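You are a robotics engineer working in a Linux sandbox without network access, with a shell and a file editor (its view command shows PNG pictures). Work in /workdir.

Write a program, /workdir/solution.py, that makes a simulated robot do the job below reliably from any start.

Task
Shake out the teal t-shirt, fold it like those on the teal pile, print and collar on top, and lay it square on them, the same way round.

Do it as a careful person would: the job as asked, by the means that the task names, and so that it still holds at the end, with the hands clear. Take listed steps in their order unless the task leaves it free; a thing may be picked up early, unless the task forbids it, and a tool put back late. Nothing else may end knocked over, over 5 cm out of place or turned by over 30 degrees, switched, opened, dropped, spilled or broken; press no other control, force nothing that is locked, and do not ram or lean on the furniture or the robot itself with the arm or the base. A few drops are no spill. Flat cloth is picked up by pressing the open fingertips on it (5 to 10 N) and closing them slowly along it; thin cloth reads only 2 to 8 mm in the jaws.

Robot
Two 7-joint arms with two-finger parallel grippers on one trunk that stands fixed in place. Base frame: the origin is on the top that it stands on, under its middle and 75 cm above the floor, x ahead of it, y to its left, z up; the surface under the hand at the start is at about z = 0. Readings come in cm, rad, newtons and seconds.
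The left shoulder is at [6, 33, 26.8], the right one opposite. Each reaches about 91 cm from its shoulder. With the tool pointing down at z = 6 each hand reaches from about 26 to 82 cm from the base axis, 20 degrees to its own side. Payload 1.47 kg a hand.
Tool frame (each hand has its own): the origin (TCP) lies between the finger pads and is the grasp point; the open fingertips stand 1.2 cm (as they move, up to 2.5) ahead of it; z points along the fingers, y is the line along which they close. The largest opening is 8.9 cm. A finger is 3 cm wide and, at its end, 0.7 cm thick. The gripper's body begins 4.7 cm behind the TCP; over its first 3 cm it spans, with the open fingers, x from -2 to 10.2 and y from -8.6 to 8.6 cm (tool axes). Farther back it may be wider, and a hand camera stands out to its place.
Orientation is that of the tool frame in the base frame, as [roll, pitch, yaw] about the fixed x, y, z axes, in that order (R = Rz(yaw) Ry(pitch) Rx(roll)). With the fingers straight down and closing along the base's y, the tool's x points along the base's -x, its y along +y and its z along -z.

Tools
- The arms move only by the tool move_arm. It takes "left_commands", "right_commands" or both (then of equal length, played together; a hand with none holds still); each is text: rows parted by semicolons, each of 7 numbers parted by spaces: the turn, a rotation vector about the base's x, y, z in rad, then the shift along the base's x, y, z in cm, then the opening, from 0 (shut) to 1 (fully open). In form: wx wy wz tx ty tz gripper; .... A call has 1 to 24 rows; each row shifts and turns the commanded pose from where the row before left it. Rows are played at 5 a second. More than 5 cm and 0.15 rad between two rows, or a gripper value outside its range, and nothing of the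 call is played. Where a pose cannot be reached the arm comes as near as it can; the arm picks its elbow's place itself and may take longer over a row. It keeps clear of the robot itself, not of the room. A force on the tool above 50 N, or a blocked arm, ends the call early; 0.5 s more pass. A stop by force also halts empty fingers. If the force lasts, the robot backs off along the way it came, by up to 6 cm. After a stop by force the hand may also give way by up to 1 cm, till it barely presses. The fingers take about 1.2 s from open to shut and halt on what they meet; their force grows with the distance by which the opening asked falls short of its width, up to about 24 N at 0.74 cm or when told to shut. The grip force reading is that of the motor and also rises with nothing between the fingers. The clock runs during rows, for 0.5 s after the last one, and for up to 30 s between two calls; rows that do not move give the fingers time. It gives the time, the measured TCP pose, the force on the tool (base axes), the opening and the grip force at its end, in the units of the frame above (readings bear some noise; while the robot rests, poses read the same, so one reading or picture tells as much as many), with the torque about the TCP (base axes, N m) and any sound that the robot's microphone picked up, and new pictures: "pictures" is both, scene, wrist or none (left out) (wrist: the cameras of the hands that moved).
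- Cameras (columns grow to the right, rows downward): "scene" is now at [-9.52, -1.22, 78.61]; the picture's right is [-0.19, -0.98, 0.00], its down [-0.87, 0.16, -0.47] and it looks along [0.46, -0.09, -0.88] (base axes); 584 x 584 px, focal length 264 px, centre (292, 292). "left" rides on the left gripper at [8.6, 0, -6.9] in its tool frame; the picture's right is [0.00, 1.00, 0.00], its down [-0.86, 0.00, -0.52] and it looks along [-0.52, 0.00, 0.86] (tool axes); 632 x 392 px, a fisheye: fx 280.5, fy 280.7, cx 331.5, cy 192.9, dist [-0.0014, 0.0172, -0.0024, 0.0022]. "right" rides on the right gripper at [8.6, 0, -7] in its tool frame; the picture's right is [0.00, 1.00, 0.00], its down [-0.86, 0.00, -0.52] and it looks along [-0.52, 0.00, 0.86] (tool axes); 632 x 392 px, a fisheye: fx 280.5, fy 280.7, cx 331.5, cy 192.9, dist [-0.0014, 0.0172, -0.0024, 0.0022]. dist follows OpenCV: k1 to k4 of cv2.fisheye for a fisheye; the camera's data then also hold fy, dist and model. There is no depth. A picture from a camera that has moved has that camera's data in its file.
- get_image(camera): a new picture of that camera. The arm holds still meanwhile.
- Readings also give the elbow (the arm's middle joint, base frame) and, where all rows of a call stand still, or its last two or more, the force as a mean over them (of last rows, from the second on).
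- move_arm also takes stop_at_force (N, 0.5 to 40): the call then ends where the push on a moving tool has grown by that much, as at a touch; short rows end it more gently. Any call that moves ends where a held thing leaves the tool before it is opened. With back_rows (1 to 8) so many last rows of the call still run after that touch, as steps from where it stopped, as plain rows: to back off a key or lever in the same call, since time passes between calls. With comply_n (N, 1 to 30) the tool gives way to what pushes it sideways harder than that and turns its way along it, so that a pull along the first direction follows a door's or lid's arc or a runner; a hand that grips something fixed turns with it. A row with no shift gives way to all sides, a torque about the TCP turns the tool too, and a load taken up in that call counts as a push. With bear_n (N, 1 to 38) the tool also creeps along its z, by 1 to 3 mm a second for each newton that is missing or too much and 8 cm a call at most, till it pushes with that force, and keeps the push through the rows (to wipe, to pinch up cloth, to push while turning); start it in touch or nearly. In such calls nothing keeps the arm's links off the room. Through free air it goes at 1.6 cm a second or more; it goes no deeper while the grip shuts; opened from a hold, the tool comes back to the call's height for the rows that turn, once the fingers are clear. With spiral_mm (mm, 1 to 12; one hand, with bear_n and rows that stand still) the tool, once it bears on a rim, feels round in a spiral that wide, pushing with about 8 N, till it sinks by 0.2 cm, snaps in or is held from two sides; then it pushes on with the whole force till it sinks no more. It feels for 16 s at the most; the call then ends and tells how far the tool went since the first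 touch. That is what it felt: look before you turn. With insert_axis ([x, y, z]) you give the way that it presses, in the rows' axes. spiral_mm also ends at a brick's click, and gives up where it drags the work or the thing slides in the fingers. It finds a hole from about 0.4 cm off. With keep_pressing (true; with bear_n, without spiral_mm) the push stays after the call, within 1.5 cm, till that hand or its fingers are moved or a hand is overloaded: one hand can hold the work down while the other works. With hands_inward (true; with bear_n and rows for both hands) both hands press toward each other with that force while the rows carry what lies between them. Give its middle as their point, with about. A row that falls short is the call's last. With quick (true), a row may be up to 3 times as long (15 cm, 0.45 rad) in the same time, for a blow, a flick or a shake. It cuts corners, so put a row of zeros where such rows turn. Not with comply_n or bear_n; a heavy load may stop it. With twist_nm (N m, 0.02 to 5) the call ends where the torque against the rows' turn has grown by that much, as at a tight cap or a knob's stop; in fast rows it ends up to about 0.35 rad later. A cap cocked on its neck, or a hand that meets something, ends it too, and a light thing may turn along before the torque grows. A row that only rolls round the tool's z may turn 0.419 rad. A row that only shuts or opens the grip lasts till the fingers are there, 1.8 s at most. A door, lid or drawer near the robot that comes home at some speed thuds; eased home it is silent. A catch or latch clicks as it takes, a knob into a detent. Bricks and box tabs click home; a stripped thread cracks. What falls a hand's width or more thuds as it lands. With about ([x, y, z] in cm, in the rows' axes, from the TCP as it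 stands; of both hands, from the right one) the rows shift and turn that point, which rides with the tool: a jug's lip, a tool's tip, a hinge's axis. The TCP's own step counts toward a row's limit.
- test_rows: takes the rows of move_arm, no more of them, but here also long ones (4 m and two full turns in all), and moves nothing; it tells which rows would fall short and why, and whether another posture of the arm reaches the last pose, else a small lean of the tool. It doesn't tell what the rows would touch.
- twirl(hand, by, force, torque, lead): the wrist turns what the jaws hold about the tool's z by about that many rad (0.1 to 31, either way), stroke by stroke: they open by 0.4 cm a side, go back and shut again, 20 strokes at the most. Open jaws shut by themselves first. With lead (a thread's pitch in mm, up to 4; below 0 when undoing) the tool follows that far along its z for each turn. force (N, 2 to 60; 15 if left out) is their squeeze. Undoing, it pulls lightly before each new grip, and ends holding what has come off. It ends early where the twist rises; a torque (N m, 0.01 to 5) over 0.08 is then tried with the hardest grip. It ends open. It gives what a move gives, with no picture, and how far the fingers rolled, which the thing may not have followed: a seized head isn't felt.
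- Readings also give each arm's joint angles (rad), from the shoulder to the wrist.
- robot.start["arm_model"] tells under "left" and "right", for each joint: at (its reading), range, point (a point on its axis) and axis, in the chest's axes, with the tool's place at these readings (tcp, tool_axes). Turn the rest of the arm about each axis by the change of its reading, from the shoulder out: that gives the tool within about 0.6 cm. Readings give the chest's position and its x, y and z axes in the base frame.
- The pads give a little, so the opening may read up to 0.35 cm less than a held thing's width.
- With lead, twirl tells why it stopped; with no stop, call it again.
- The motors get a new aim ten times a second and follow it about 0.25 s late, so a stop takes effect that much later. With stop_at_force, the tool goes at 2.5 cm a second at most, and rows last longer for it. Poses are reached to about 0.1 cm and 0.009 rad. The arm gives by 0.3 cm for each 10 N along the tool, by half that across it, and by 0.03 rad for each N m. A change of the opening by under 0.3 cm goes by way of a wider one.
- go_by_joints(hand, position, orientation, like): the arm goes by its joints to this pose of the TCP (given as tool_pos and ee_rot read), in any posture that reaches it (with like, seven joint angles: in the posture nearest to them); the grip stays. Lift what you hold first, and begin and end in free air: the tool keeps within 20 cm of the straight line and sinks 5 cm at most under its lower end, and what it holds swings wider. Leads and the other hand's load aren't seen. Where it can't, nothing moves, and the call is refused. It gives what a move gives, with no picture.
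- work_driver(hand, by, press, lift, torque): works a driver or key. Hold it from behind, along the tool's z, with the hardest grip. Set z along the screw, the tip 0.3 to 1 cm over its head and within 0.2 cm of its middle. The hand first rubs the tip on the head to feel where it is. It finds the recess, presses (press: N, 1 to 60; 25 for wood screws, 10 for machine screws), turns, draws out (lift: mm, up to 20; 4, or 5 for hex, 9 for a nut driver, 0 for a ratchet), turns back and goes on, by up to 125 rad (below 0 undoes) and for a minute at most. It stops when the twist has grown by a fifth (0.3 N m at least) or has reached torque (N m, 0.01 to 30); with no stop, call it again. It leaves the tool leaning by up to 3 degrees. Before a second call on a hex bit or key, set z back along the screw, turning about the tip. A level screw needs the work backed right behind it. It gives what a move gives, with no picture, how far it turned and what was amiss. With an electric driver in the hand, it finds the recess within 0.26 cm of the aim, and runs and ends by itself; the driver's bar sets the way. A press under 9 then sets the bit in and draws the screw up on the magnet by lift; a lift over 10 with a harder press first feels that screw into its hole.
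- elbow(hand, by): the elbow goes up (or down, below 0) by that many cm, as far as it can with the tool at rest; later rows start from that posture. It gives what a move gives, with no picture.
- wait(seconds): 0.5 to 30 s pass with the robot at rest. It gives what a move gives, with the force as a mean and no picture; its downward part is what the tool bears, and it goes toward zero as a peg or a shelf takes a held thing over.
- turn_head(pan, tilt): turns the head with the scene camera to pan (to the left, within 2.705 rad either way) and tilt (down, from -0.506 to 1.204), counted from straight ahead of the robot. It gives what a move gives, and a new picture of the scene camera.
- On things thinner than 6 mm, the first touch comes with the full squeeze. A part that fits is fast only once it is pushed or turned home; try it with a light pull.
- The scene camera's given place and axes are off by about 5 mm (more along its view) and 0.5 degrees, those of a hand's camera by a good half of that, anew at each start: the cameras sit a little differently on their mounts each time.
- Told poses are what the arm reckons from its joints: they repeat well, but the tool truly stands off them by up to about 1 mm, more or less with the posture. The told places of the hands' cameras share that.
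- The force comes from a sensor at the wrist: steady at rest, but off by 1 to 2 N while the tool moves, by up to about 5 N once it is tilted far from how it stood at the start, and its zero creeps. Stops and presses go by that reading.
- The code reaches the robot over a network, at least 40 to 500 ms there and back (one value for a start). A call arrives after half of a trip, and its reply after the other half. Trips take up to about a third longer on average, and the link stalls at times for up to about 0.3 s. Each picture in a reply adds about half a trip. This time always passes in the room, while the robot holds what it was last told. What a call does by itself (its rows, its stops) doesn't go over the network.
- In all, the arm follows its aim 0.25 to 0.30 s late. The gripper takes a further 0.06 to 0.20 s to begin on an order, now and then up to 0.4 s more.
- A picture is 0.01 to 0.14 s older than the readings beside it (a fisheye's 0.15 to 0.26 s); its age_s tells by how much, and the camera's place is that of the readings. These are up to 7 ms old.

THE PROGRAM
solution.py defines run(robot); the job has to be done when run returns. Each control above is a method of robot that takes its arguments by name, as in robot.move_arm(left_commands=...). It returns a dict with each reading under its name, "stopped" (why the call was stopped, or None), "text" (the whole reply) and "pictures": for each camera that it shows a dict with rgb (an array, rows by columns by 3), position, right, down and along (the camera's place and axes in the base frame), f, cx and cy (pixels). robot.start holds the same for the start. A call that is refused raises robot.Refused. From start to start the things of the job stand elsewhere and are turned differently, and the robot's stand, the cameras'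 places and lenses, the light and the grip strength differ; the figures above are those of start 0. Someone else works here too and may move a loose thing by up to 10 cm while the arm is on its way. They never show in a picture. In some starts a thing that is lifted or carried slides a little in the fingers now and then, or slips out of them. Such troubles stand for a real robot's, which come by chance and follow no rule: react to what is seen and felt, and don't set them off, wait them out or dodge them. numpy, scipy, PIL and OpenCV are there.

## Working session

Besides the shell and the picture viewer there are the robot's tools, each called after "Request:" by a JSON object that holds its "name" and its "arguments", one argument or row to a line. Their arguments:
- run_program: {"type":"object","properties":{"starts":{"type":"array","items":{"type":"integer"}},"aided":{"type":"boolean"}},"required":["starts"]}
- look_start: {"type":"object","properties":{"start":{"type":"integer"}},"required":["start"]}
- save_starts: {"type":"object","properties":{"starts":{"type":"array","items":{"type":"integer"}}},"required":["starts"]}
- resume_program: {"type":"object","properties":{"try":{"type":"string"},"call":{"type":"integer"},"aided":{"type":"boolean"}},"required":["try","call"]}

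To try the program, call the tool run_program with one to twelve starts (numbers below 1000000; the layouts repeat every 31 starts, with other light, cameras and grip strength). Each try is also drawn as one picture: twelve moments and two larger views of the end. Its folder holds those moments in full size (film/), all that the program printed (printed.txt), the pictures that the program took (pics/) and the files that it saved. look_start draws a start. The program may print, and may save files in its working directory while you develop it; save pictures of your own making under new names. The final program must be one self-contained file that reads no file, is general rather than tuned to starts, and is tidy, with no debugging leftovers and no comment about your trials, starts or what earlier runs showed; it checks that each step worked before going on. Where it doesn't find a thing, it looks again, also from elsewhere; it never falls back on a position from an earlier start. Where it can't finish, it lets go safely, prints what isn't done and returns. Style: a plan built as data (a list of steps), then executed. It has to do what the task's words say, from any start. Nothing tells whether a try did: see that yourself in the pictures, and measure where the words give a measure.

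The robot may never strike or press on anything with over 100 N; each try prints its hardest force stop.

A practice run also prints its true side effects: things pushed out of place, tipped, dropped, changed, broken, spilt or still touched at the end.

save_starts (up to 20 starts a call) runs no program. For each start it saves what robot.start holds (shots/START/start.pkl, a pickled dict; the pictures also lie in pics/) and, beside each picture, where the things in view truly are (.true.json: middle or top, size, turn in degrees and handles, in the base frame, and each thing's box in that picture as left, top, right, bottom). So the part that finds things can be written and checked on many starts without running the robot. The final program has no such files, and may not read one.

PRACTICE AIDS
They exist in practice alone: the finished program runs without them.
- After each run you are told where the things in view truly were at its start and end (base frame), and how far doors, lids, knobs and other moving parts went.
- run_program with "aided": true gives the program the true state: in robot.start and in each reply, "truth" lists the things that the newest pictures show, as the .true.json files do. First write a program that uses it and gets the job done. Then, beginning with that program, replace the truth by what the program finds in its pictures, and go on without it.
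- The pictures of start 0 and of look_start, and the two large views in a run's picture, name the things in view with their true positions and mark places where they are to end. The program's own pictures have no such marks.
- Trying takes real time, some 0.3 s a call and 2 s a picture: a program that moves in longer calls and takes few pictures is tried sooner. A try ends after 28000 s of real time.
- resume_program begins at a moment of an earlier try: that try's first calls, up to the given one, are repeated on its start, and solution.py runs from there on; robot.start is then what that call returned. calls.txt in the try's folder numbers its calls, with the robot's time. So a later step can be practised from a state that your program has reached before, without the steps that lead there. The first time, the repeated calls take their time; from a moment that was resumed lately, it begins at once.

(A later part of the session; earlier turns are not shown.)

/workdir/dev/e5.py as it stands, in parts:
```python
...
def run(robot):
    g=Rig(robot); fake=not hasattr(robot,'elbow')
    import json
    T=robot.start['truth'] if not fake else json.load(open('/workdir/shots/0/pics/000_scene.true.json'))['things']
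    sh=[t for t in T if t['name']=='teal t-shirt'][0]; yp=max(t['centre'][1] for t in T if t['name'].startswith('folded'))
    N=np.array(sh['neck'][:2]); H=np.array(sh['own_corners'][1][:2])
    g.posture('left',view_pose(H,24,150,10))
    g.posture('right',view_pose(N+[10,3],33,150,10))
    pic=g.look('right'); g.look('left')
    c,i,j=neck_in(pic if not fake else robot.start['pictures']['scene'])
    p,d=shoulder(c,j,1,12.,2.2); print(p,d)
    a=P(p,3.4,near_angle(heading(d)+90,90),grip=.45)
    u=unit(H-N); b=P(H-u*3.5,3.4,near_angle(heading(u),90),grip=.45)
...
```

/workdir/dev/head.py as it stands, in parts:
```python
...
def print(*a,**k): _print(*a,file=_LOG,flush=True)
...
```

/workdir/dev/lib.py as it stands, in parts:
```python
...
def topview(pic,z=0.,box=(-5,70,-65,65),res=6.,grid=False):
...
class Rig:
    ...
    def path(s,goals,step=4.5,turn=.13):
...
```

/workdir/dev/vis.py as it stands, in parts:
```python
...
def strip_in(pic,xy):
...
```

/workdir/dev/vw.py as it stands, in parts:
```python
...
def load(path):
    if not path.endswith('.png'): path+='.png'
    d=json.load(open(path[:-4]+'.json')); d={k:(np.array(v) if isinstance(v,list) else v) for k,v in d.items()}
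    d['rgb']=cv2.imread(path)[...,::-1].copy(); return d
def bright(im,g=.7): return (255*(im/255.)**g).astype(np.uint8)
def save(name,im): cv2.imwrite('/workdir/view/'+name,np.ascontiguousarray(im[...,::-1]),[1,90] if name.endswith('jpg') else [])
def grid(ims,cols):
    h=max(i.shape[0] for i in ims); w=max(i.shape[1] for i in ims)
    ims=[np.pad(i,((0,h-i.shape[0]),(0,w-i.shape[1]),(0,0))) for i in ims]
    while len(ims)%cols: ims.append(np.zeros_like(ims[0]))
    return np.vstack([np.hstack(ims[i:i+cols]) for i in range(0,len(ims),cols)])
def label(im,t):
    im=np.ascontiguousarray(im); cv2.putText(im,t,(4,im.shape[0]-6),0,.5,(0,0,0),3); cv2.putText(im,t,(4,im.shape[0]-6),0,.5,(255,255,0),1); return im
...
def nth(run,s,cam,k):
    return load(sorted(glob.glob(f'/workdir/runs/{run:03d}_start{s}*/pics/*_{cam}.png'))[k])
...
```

View /workdir/view/v.jpg

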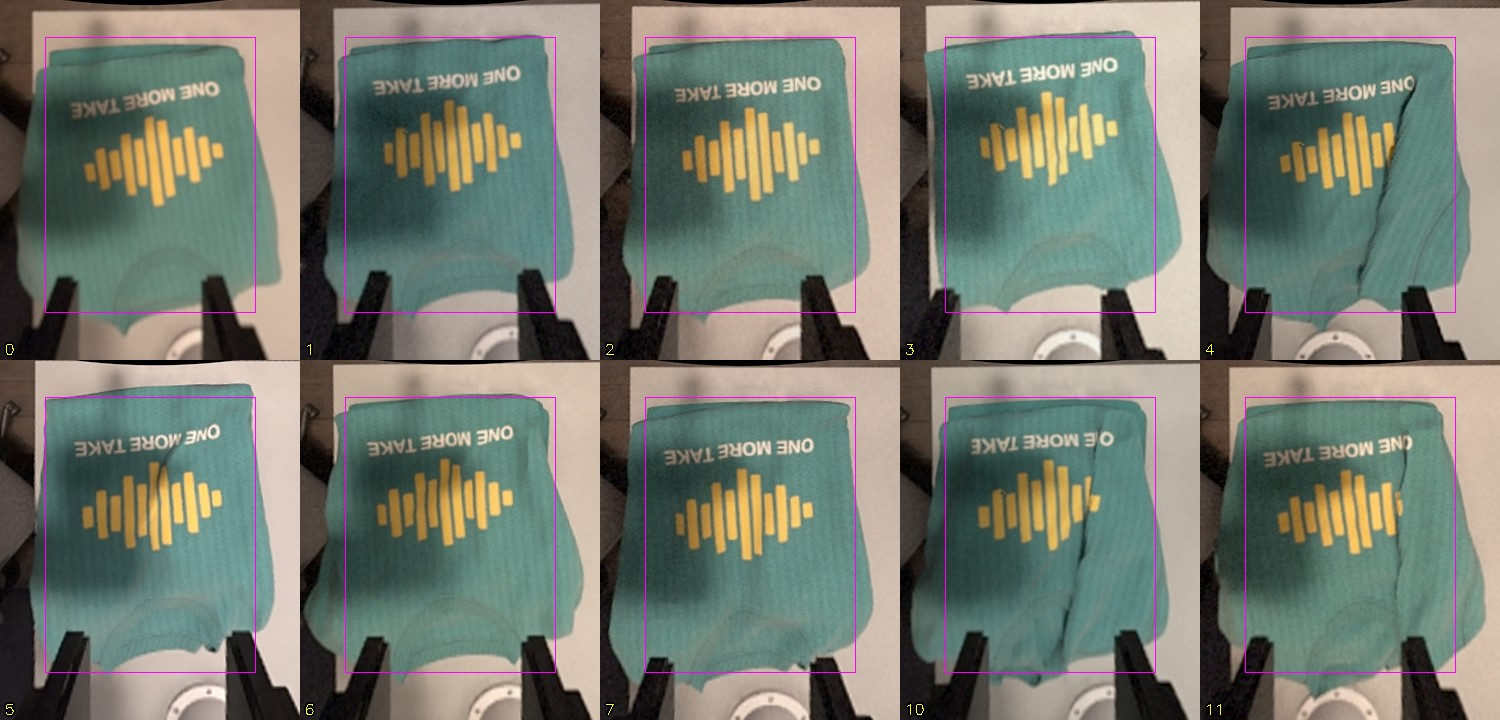

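```bash
cd /workdir; for d in runs/009_* runs/010_* runs/011_*; do echo $d $(stat -c '%y' $d/solution.py $d/pics/000_scene.png $d/log.txt $d/film.png | cut -c12-19); done; for s in 2 5 1; do echo == $s; grep -A3 "^pile" runs/011_start$s/log.txt | cut -c1-250;  sed -n '/^half/,$p' runs/011_start$s/log.txt | sed -E 's/q4 [0-9.]+ q7 [-0-9.]+//g' | cut -c1-200; done
```

```text
runs/009_start0 09:25:26 00:00:00 09:35:24 00:00:00
runs/009_start13 09:25:27 00:00:00 09:35:26 00:00:00
runs/009_start3 09:25:27 00:00:00 09:35:21 00:00:00
runs/009_start9 09:25:26 00:00:00 09:35:12 00:00:00
runs/010_start0 09:48:10 00:00:00 09:59:54 00:00:00
runs/010_start13 09:48:10 00:00:00 09:48:25 00:00:00
runs/010_start3 09:48:09 00:00:00 09:59:06 00:00:00
runs/010_start9 09:48:10 00:00:00 09:56:56 00:00:00
runs/011_start0 10:30:12 00:00:00 11:00:45 00:00:00
runs/011_start1 10:30:08 00:00:00 10:58:22 00:00:00
runs/011_start10 10:29:18 00:00:00 10:58:29 00:00:00
runs/011_start11 10:30:13 00:00:00 10:58:57 00:00:00
runs/011_start2 10:29:19 00:00:00 10:58:03 00:00:00
runs/011_start3 10:29:18 00:00:00 10:57:53 00:00:00
runs/011_start4 10:30:03 00:00:00 10:57:47 00:00:00
runs/011_start5 10:29:18 00:00:00 10:57:21 00:00:00
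runs/011_start6 10:30:13 00:00:00 11:01:00 00:00:00
runs/011_start7 10:30:13 00:00:00 10:59:43 00:00:00
runs/011_start8 10:29:16 00:00:00 10:50:33 00:00:00
runs/011_start9 10:29:18 00:00:00 10:51:20 00:00:00
== 2
pile [54.3  41.96] [1.   0.02] 26.1491316135034 33.436715844533126
[[ 49.47 -43.2 ]
 [ 34.34 -44.23]] [0. 1.] 67.97487047373164 [ 7.47 13.47 19.47 25.47 31.47 37.47 43.47 49.47 55.47 61.47] [[-12.83 -12.98 -12.8  -12.79 -13.11 -13.09 -13.08 -13.07 -13.17 -13.21]
 [ 14.32  14.69  14.87  15.05  15.06  15.24  15.09  14.94  14.95  14.64]]
half [ 52.09  -7.44   3.8  184.87   0.     0.     0.7 ] [ 29.84  -7.39   3.8  179.87   0.     0.     0.7 ]
[64.6/1110] above: l[30.  -7.4  3.8] w6.24 F[0.  0.2 0.1] e[19 24 52]  r[52.  -7.4  3.8] w6.20 F[-0.4 -0.2  0.3] e[ 22 -26  51]  
[69.6/1281] pinch: l[30.  -7.6  2.9] w0.76 F[0.1 0.1 9.5] e[19 24 52]  r[52.4 -7.3  3. ] w0.76 F[-1.1 -0.1 10.1] e[ 23 -26  50]  
[73.7/1405] liftC: l[26.3 -7.2 42.5] w0.72 F[ 1.   0.1 -0.5] e[-5 32 54]  r[49.2 -7.6 42.2] w0.72 F[-0.9  0.5 -0.4] e[ 15 -28  55]  
   truth own_corners [[48.3, -6.8, 9.1], [31.7, -8.2, 11.1], [35.7, -9.9, 15.1], [37.6, -8.4, 15.8]] neck [36.5, -11.2, 7.0] lies_open 0.08 top_z 42.5
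[79.0/1523] carry: l[19.1 52.8 39.8] w0.68 F[ 0.1 -0.2 -0.4] e[-4 43 53]  r[19.6 29.9 39.9] w0.72 F[ 1.1 -0.1 -1.3] e[ 11 -21  54]  
   truth own_corners [[19.2, 34.1, 7.1], [15.1, 47.5, 8.7], [14.6, 43.5, 12.8], [16.7, 41.3, 14.0]] neck [14.0, 41.8, 5.2] lies_open 0.08 top_z 40.2
[83.8/1654] layC: l[52.2 53.3  8.8] w0.68 F[-0.2  0.  -0.1] e[31 31 43]  r[52.7 30.6  8.7] w0.72 F[ 0.7  0.4 -1.5] e[ 27 -14  36]  
   truth own_corners [[24.3, 33.1, 4.3], [23.7, 47.7, 5.0], [26.8, 43.0, 4.8], [31.5, 42.0, 5.4]] neck [18.8, 40.1, 4.1] lies_open 0.3 top_z 9.5
[85.3/1690] open: l[52.3 53.4  8.8] w2.68 F[0.1 0.1 0. ] e[31 31 43]  r[52.7 30.5  8.8] w2.72 F[ 1.4  0.  -1.3] e[ 27 -14  36]  
   truth own_corners [[24.3, 33.1, 4.2], [23.6, 47.7, 5.0], [26.8, 43.0, 4.7], [31.4, 42.0, 5.4]] neck [18.8, 40.1, 4.1] lies_open 0.31 top_z 8.3
[89.6/1724] up: l[45.  43.1 37.9] w3.96 F[-0.1 -0.3  0.1] e[ 3 40 56]  r[45.   8.  29.9] w4.04 F[-0.4 -0.2  0.3] e[ 16 -24  53]  
   truth own_corners [[24.3, 33.1, 4.2], [23.7, 47.7, 5.0], [26.8, 43.0, 4.7], [31.4, 42.0, 5.4]] neck [18.8, 40.1, 4.1] lies_open 0.31 top_z 7.8
== 5
pile [55.11 41.58] [1.   0.02] 26.859167452767963 34.24655889505226
[[ 48.21 -45.57]
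 [ 33.26 -46.41]] [0.01 1.  ] 68.23223367015008 [ 7.54 13.54 19.54 25.54 31.54 37.54 43.54 49.54 55.54 61.54] [[-13.93 -13.92 -13.58 -13.66 -13.84 -13.97 -14.11 -14.07 -14.04 -14.  ]
 [ 13.51  14.23  14.27  14.63  14.67  14.69  14.57  14.43  14.47  14.34]]
half [ 51.92  -9.76   3.8  184.67   0.     0.     0.9 ] [ 29.27  -9.63   3.8  179.67   0.     0.     0.9 ]
[57.4/962] above: l[29.4 -9.7  3.9] w7.96 F[-0.1  0.  -0.2] e[20 23 51]  r[52.  -9.7  3.8] w7.96 F[ 0.5 -0.4 -0.3] e[ 23 -29  51]  
[61.3/1111] pinch: l[29.4 -9.7  3. ] w0.76 F[1.  0.4 8.4] e[20 23 51]  r[52.2 -9.8  3. ] w0.76 F[-0.3 -1.3 10.2] e[ 23 -28  50]  
[65.3/1252] liftC: l[25.7 -9.5 41.4] w0.72 F[ 1.1  0.6 -1.8] e[-4 32 55]  r[48.8 -9.8 41.4] w0.72 F[-0.8 -0.3 -1. ] e[ 13 -30  55]  
   truth own_corners [[50.6, -8.6, 10.3], [32.8, -9.8, 11.2], [37.0, -11.5, 13.8], [36.8, -12.3, 16.5]] neck [36.5, -12.7, 6.5] lies_open 0.07 top_z 42.0
[72.1/1457] carry: l[19.9 52.6 39. ] w0.72 F[ 1.3 -1.5 -0.3] e[-3 42 54]  r[20.4 29.3 39.1] w0.68 F[ 0.5  0.1 -1.2] e[ 12 -22  54]  
   truth own_corners [[21.1, 32.8, 8.3], [17.3, 47.1, 8.5], [14.8, 43.8, 10.9], [15.6, 40.8, 14.9]] neck [15.8, 41.5, 5.0] lies_open 0.08 top_z 40.4
[76.9/1598] layC: l[52.5 53.2  8.8] w0.72 F[ 0.5 -1.3  0. ] e[31 31 43]  r[52.9 30.   8.9] w0.72 F[-1.1 -0.3  1.6] e[ 28 -15  36]  
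   truth own_corners [[26.5, 31.6, 4.3], [27.1, 46.8, 4.9], [25.7, 43.6, 4.3], [31.0, 39.8, 4.5]] neck [20.0, 39.7, 4.1] lies_open 0.29 top_z 10.5
[78.6/1644] open: l[52.6 53.2  8.8] w2.64 F[ 0.8 -0.9  0.1] e[31 31 43]  r[53.  29.9  8.7] w2.64 F[ 0.3 -0.3 -0.1] e[ 28 -15  36]  
   truth own_corners [[26.5, 31.6, 4.2], [27.1, 46.8, 4.9], [25.6, 43.5, 4.2], [31.0, 39.8, 4.5]] neck [20.0, 39.7, 4.1] lies_open 0.3 top_z 8.9
[82.5/1682] up: l[45.  40.2 38. ] w4.05 F[ 0.   0.1 -0.3] e[ 3 40 56]  r[45.   5.3 30. ] w4.05 F[ 0.2 -0.4 -0.2] e[ 16 -26  54]  
   truth own_corners [[26.5, 31.6, 4.2], [27.1, 46.8, 4.9], [25.6, 43.5, 4.2], [31.0, 39.8, 4.5]] neck [20.0, 39.7, 4.1] lies_open 0.3 top_z 7.8
== 1
pile [54.29 41.81] [1.   0.03] 26.47819920177348 34.00811081951857
[[ 49.83 -46.36]
 [ 34.22 -47.73]] [0.01 1.  ] 68.7501984571281 [ 7.28 13.28 19.28 25.28 31.28 37.28 43.28 49.28 55.28 61.28] [[-12.86 -12.83 -12.63 -12.6  -12.57 -12.71 -12.68 -12.65 -12.62 -12.42]
 [ 15.1   15.18  15.38  15.57  15.6   15.42  15.32  15.19  15.01  14.75]]
half [ 51.82 -10.79   3.8  184.71   0.     0.     0.7 ] [ 29.74 -10.68   3.8  179.71   0.     0.     0.7 ]
[60.9/1103] above: l[ 29.7 -10.7   3.8] w6.21 F[ 0.3 -0.5  0.1] e[20 22 51]  r[ 51.8 -10.8   3.8] w6.23 F[ 0.2 -0.3  0.1] e[ 22 -28  51]  
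[64.4/1211] pinch: l[ 29.9 -10.9   3. ] w0.64 F[ 0.2 -2.   7.8] e[20 22 51]  r[ 52.  -10.7   3. ] w0.64 F[-0.1 -0.4  7.1] e[ 23 -28  51]  
[67.9/1325] liftC: l[ 26.4 -10.3  42.5] w0.61 F[ 1.4  1.3 -1.1] e[-3 32 55]  r[ 48.8 -10.9  42.4] w0.64 F[-0.1 -0.4 -0.9] e[ 13 -30  56]  
   truth own_corners [[51.0, -8.6, 8.6], [30.8, -11.2, 9.2], [36.7, -12.9, 16.0], [37.6, -13.7, 17.6]] neck [37.6, -14.7, 7.8] lies_open 0.09 top_z 42.6
[74.4/1485] carry: l[19.1 52.1 39.9] w0.61 F[-2.   0.5 -0.6] e[-4 43 53]  r[19.6 29.4 39.9] w0.64 F[-0.3  0.2 -0.7] e[ 11 -22  54]  
   truth own_corners [[17.4, 30.5, 6.8], [15.4, 48.5, 6.7], [14.3, 42.5, 13.3], [15.8, 40.3, 15.8]] neck [14.2, 40.2, 6.0] lies_open 0.08 top_z 40.8
[79.2/1623] layC: l[52.1 53.1  8.8] w0.61 F[-1.9  0.6  0.6] e[31 31 43]  r[52.7 30.4  8.9] w0.64 F[-1.2  0.3  1.5] e[ 27 -14  36]  
   truth own_corners [[24.4, 29.1, 4.2], [22.4, 50.4, 4.4], [27.2, 42.5, 5.8], [30.1, 40.7, 4.7]] neck [19.9, 39.8, 4.1] lies_open 0.29 top_z 10.1
[81.0/1665] open: l[52.2 53.1  8.8] w2.67 F[-1.8  0.7  0. ] e[31 31 43]  r[52.8 30.4  8.7] w2.64 F[ 0.  -0.2  0.3] e[ 27 -14  36]  
   truth own_corners [[24.5, 29.1, 4.1], [22.4, 50.4, 4.3], [27.2, 42.5, 5.7], [30.1, 40.7, 4.6]] neck [20.0, 39.8, 4.1] lies_open 0.3 top_z 8.2
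[84.9/1694] up: l[45.  40.7 37.9] w4.00 F[ 0.5 -0.3  0.1] e[ 3 40 56]  r[45.   5.7 29.9] w4.03 F[ 0.  -0.2  0. ] e[ 16 -25  54]  
   truth own_corners [[24.5, 29.1, 4.1], [22.4, 50.4, 4.3], [27.2, 42.5, 5.7], [30.1, 40.7, 4.6]] neck [20.0, 39.8, 4.1] lies_open 0.3 top_z 8.1
```

```bash
cd /workdir; python3 - <<'E'
import sys; sys.path.insert(0,'/workdir/dev')
from vw import *
ims=[]
for s in (2,5):
    for n in (-4,-3,-2,-1):
        ims.append(label(bright(nth(11,s,'scene',n)['rgb'][60:440,0:380]),f'{s} {n}'))
for s in (2,5):
  for k in (-4,-3,-2,-1):
        ims.append(label(cv2.resize(bright(nth(11,s,'right',k)['rgb'])[:,120:512],(380,380),interpolation=cv2.INTER_AREA),f'{s} right {k}'))
save('v.jpg',grid(ims,4))
E
```

```text
(no output)
```

View /workdir/view/v.jpg

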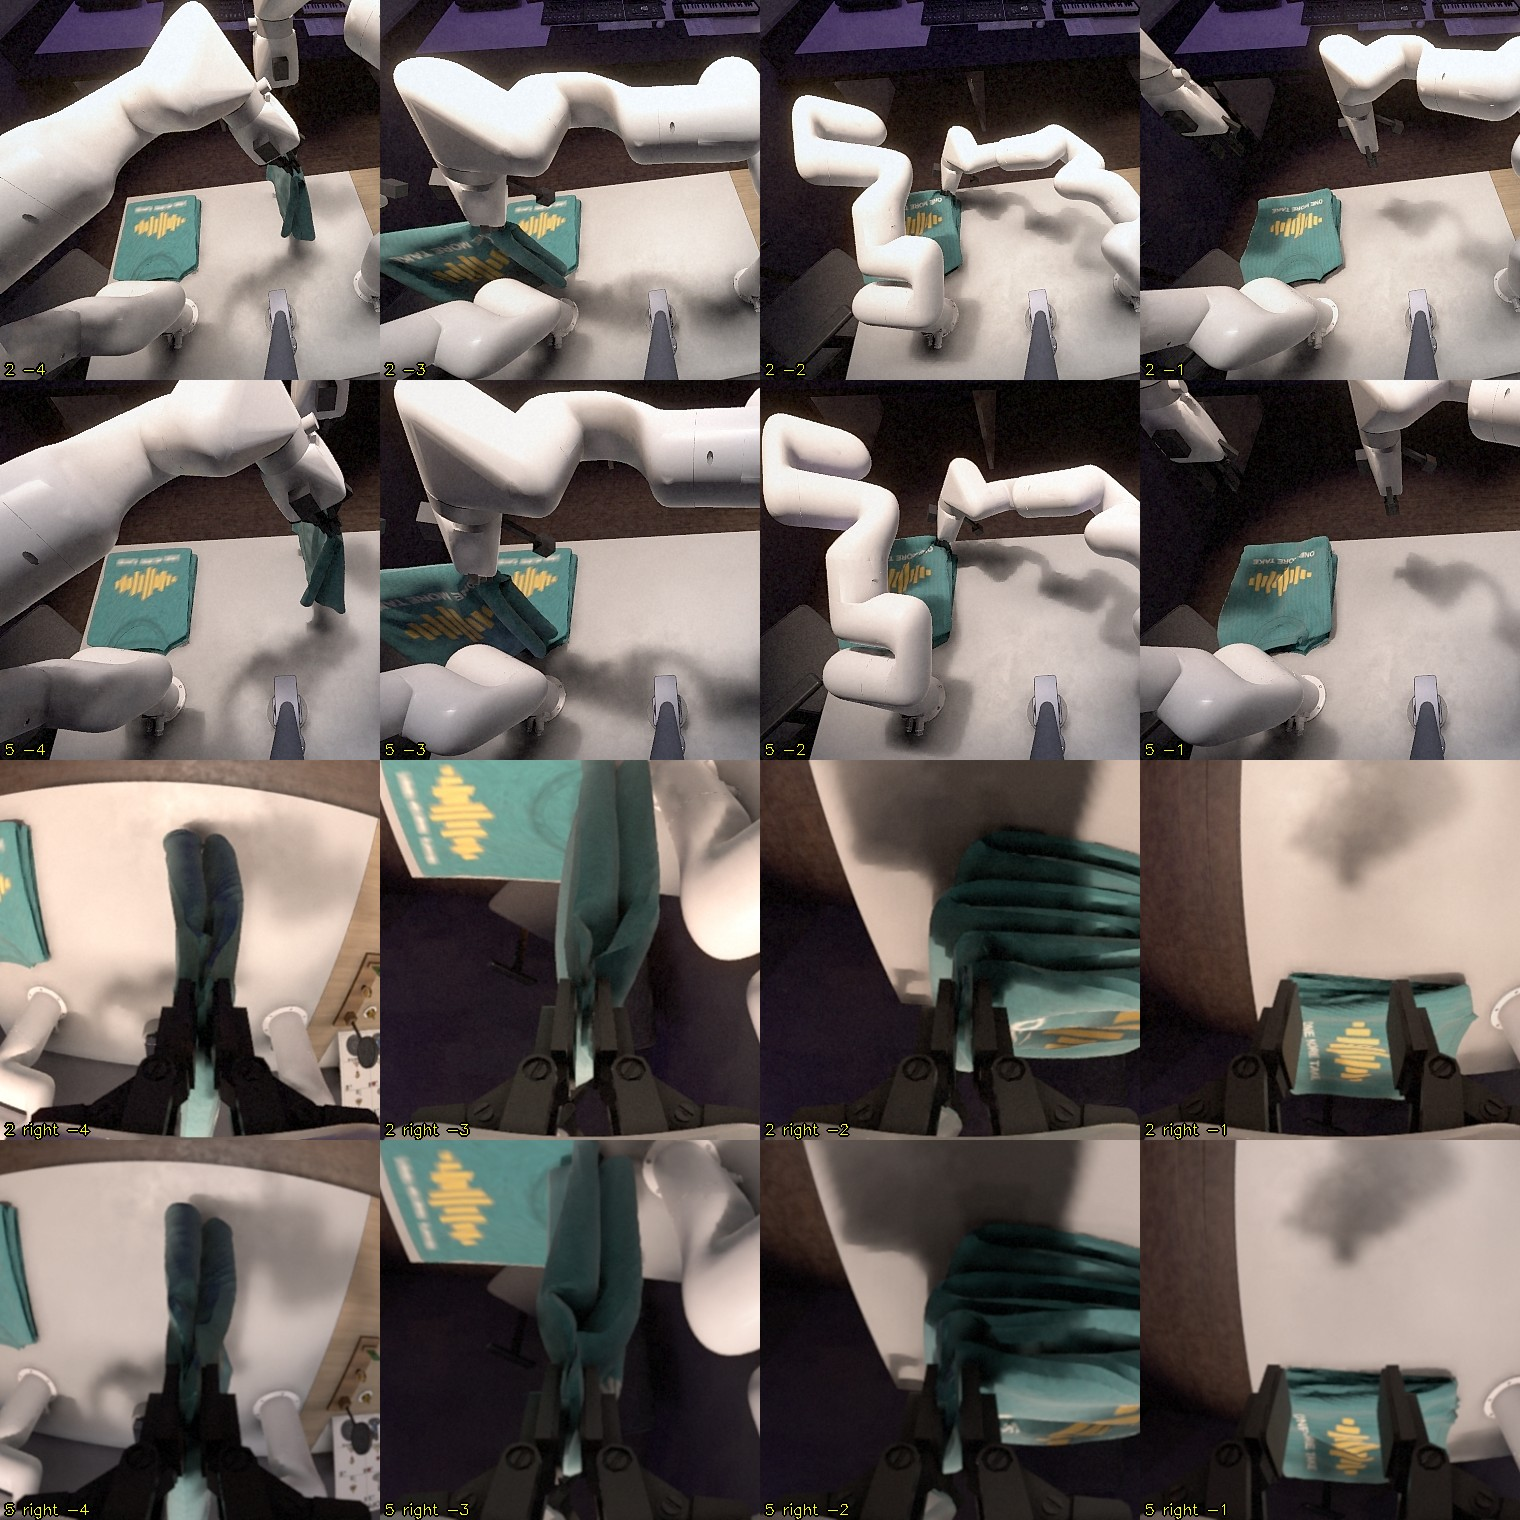

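```bash
cd /workdir; python3 - <<'E'
import sys,re; sys.path.insert(0,'/workdir/dev')
from vw import *
exec(open('/workdir/dev/vis.py').read())
ims=[]
for s in range(12):
    L=open(f'/workdir/runs/011_start{s}/log.txt').read().split('\n')
    T=json.load(open(f'/workdir/shots/{s}/pics/000_scene.true.json'))['things']; sh=[t for t in T if t['name']=='teal t-shirt'][0]
    ab=[l for l in L if l.startswith('[') and '] [' in l and '/' not in l][0]; v=[float(x) for x in re.findall(r'-?\d+\.?\d*',ab)]
    ups=[L[i+1] for i,l in enumerate(L) if ' up:' in l]
    f=lambda l:np.array([float(x) for x in re.findall(r'-?\d+\.\d+',l)])
    fl,stp=f(ups[0]),f(ups[1])
    fs=sorted(glob.glob(f'/workdir/runs/011_start{s}/pics/*right.png')); p=load(fs[5]); st=strip_in(p,(42,-10))
    E=lambda a:[np.interp(a,st['ss'],st['e'][:,k]).round(1).item() for k in (0,1)]
    pb=f([l for l in L if l.startswith('pinch B')][0].replace('. ','.0 '))
    print(s,'hem-moved',np.round(np.array(v[7:9])-sh['own_corners'][1][:2],1),'| flat c0',fl[:3],'pinchB',pb[:2],pb[7:9],'| strip',E(8),E(36),E(61),'flaps',round(st['neck'][0]-E(61)[0]-stp[0],1),round(stp[3]-(st['neck'][0]-E(61)[1]),1),'top',stp[-1],'tips dy',(st['tips'][1]-st['tips'][0])[1].round(1))
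    y=st['neck'][1]; ims.append(label(bright(topview(p,.6,(22,60,y-4,y+72),5)),str(s)))
save('v.jpg',grid(ims,4))
E
```

```text
0 hem-moved [-0.1 -3.9] | flat c0 [60.8 22.1 -4.1] pinchB [ 50.76 -38.81] [56.7  19.65] | strip [-12.8, 13.6] [-13.0, 14.7] [-12.9, 14.0] flaps 7.3 7.0 top 2.8 tips dy -1.0
1 hem-moved [-0.7 -4. ] | flat c0 [60.5 21.3 -2.6] pinchB [ 50.96 -39.54] [56.23 18.48] | strip [-12.9, 15.1] [-12.6, 15.5] [-12.4, 14.8] flaps 4.8 9.1 top 3.0 tips dy -1.4
2 hem-moved [ 0.  -3.9] | flat c0 [61.  23.3 -4.1] pinchB [ 50.58 -37.55] [56.48 20.65] | strip [-12.8, 14.4] [-13.1, 15.1] [-13.2, 14.7] flaps 7.7 7.1 top 2.9 tips dy -1.0
3 hem-moved [-0.3 -3.7] | flat c0 [60.7 18.4 -4.2] pinchB [ 50.74 -42.55] [56.33 15.91] | strip [-13.1, 14.2] [-13.2, 15.3] [-13.5, 14.8] flaps 7.1 7.3 top 2.8 tips dy -1.5
4 hem-moved [-0.  -3.6] | flat c0 [60.4 12.6 -5.2] pinchB [ 51.82 -48.48] [57.3  10.37] | strip [-13.9, 13.9] [-13.6, 14.9] [-13.8, 14.2] flaps 8.6 8.2 top 2.4 tips dy -0.9
5 hem-moved [ 0.1 -4.4] | flat c0 [60.5 21.2 -3.8] pinchB [ 52.   -39.57] [56.75 17.83] | strip [-13.9, 13.6] [-14.0, 14.7] [-14.0, 14.3] flaps 5.8 12.2 top 2.5 tips dy -0.8
6 hem-moved [ 0.2 -4.1] | flat c0 [60.2 21.2 -2.6] pinchB [ 50.68 -39.99] [56.32 18.5 ] | strip [-13.2, 14.0] [-12.8, 14.4] [-12.9, 13.7] flaps 6.3 8.2 top 2.7 tips dy -1.0
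7 hem-moved [-0.7 -3.4] | flat c0 [61.  18.4 -5. ] pinchB [ 53.06 -43.15] [57.3  15.92] | strip [-14.0, 12.7] [-14.4, 13.7] [-14.4, 13.3] flaps 7.3 9.5 top 3.3 tips dy -1.2
8 hem-moved [-0.7 -3.8] | flat c0 [60.7 13.1 -4.7] pinchB [ 53.08 -48.43] [57.3  10.68] | strip [-13.5, 13.9] [-13.0, 14.8] [-12.9, 13.7] flaps 7.7 6.8 top 2.5 tips dy -1.0
9 hem-moved [ 0.5 -3.7] | flat c0 [60.8 12.  -4.1] pinchB [ 50.72 -49.35] [55.39  9.75] | strip [-12.9, 14.0] [-13.2, 15.0] [-13.1, 14.4] flaps 8.1 6.9 top 2.5 tips dy -1.4
10 hem-moved [-0.9 -3.7] | flat c0 [61.  21.9 -4.1] pinchB [ 50.56 -38.51] [56.15 19.62] | strip [-12.6, 14.4] [-12.7, 15.1] [-13.1, 14.8] flaps 10.6 6.6 top 3.6 tips dy -3.0
11 hem-moved [ 0.2 -4.1] | flat c0 [61.7 14.7 -0.5] pinchB [ 52.53 -47.22] [52.26 11.06] | strip [-12.8, 14.1] [-12.5, 14.6] [-12.9, 14.4] flaps 8.4 8.9 top 2.8 tips dy -1.0
```

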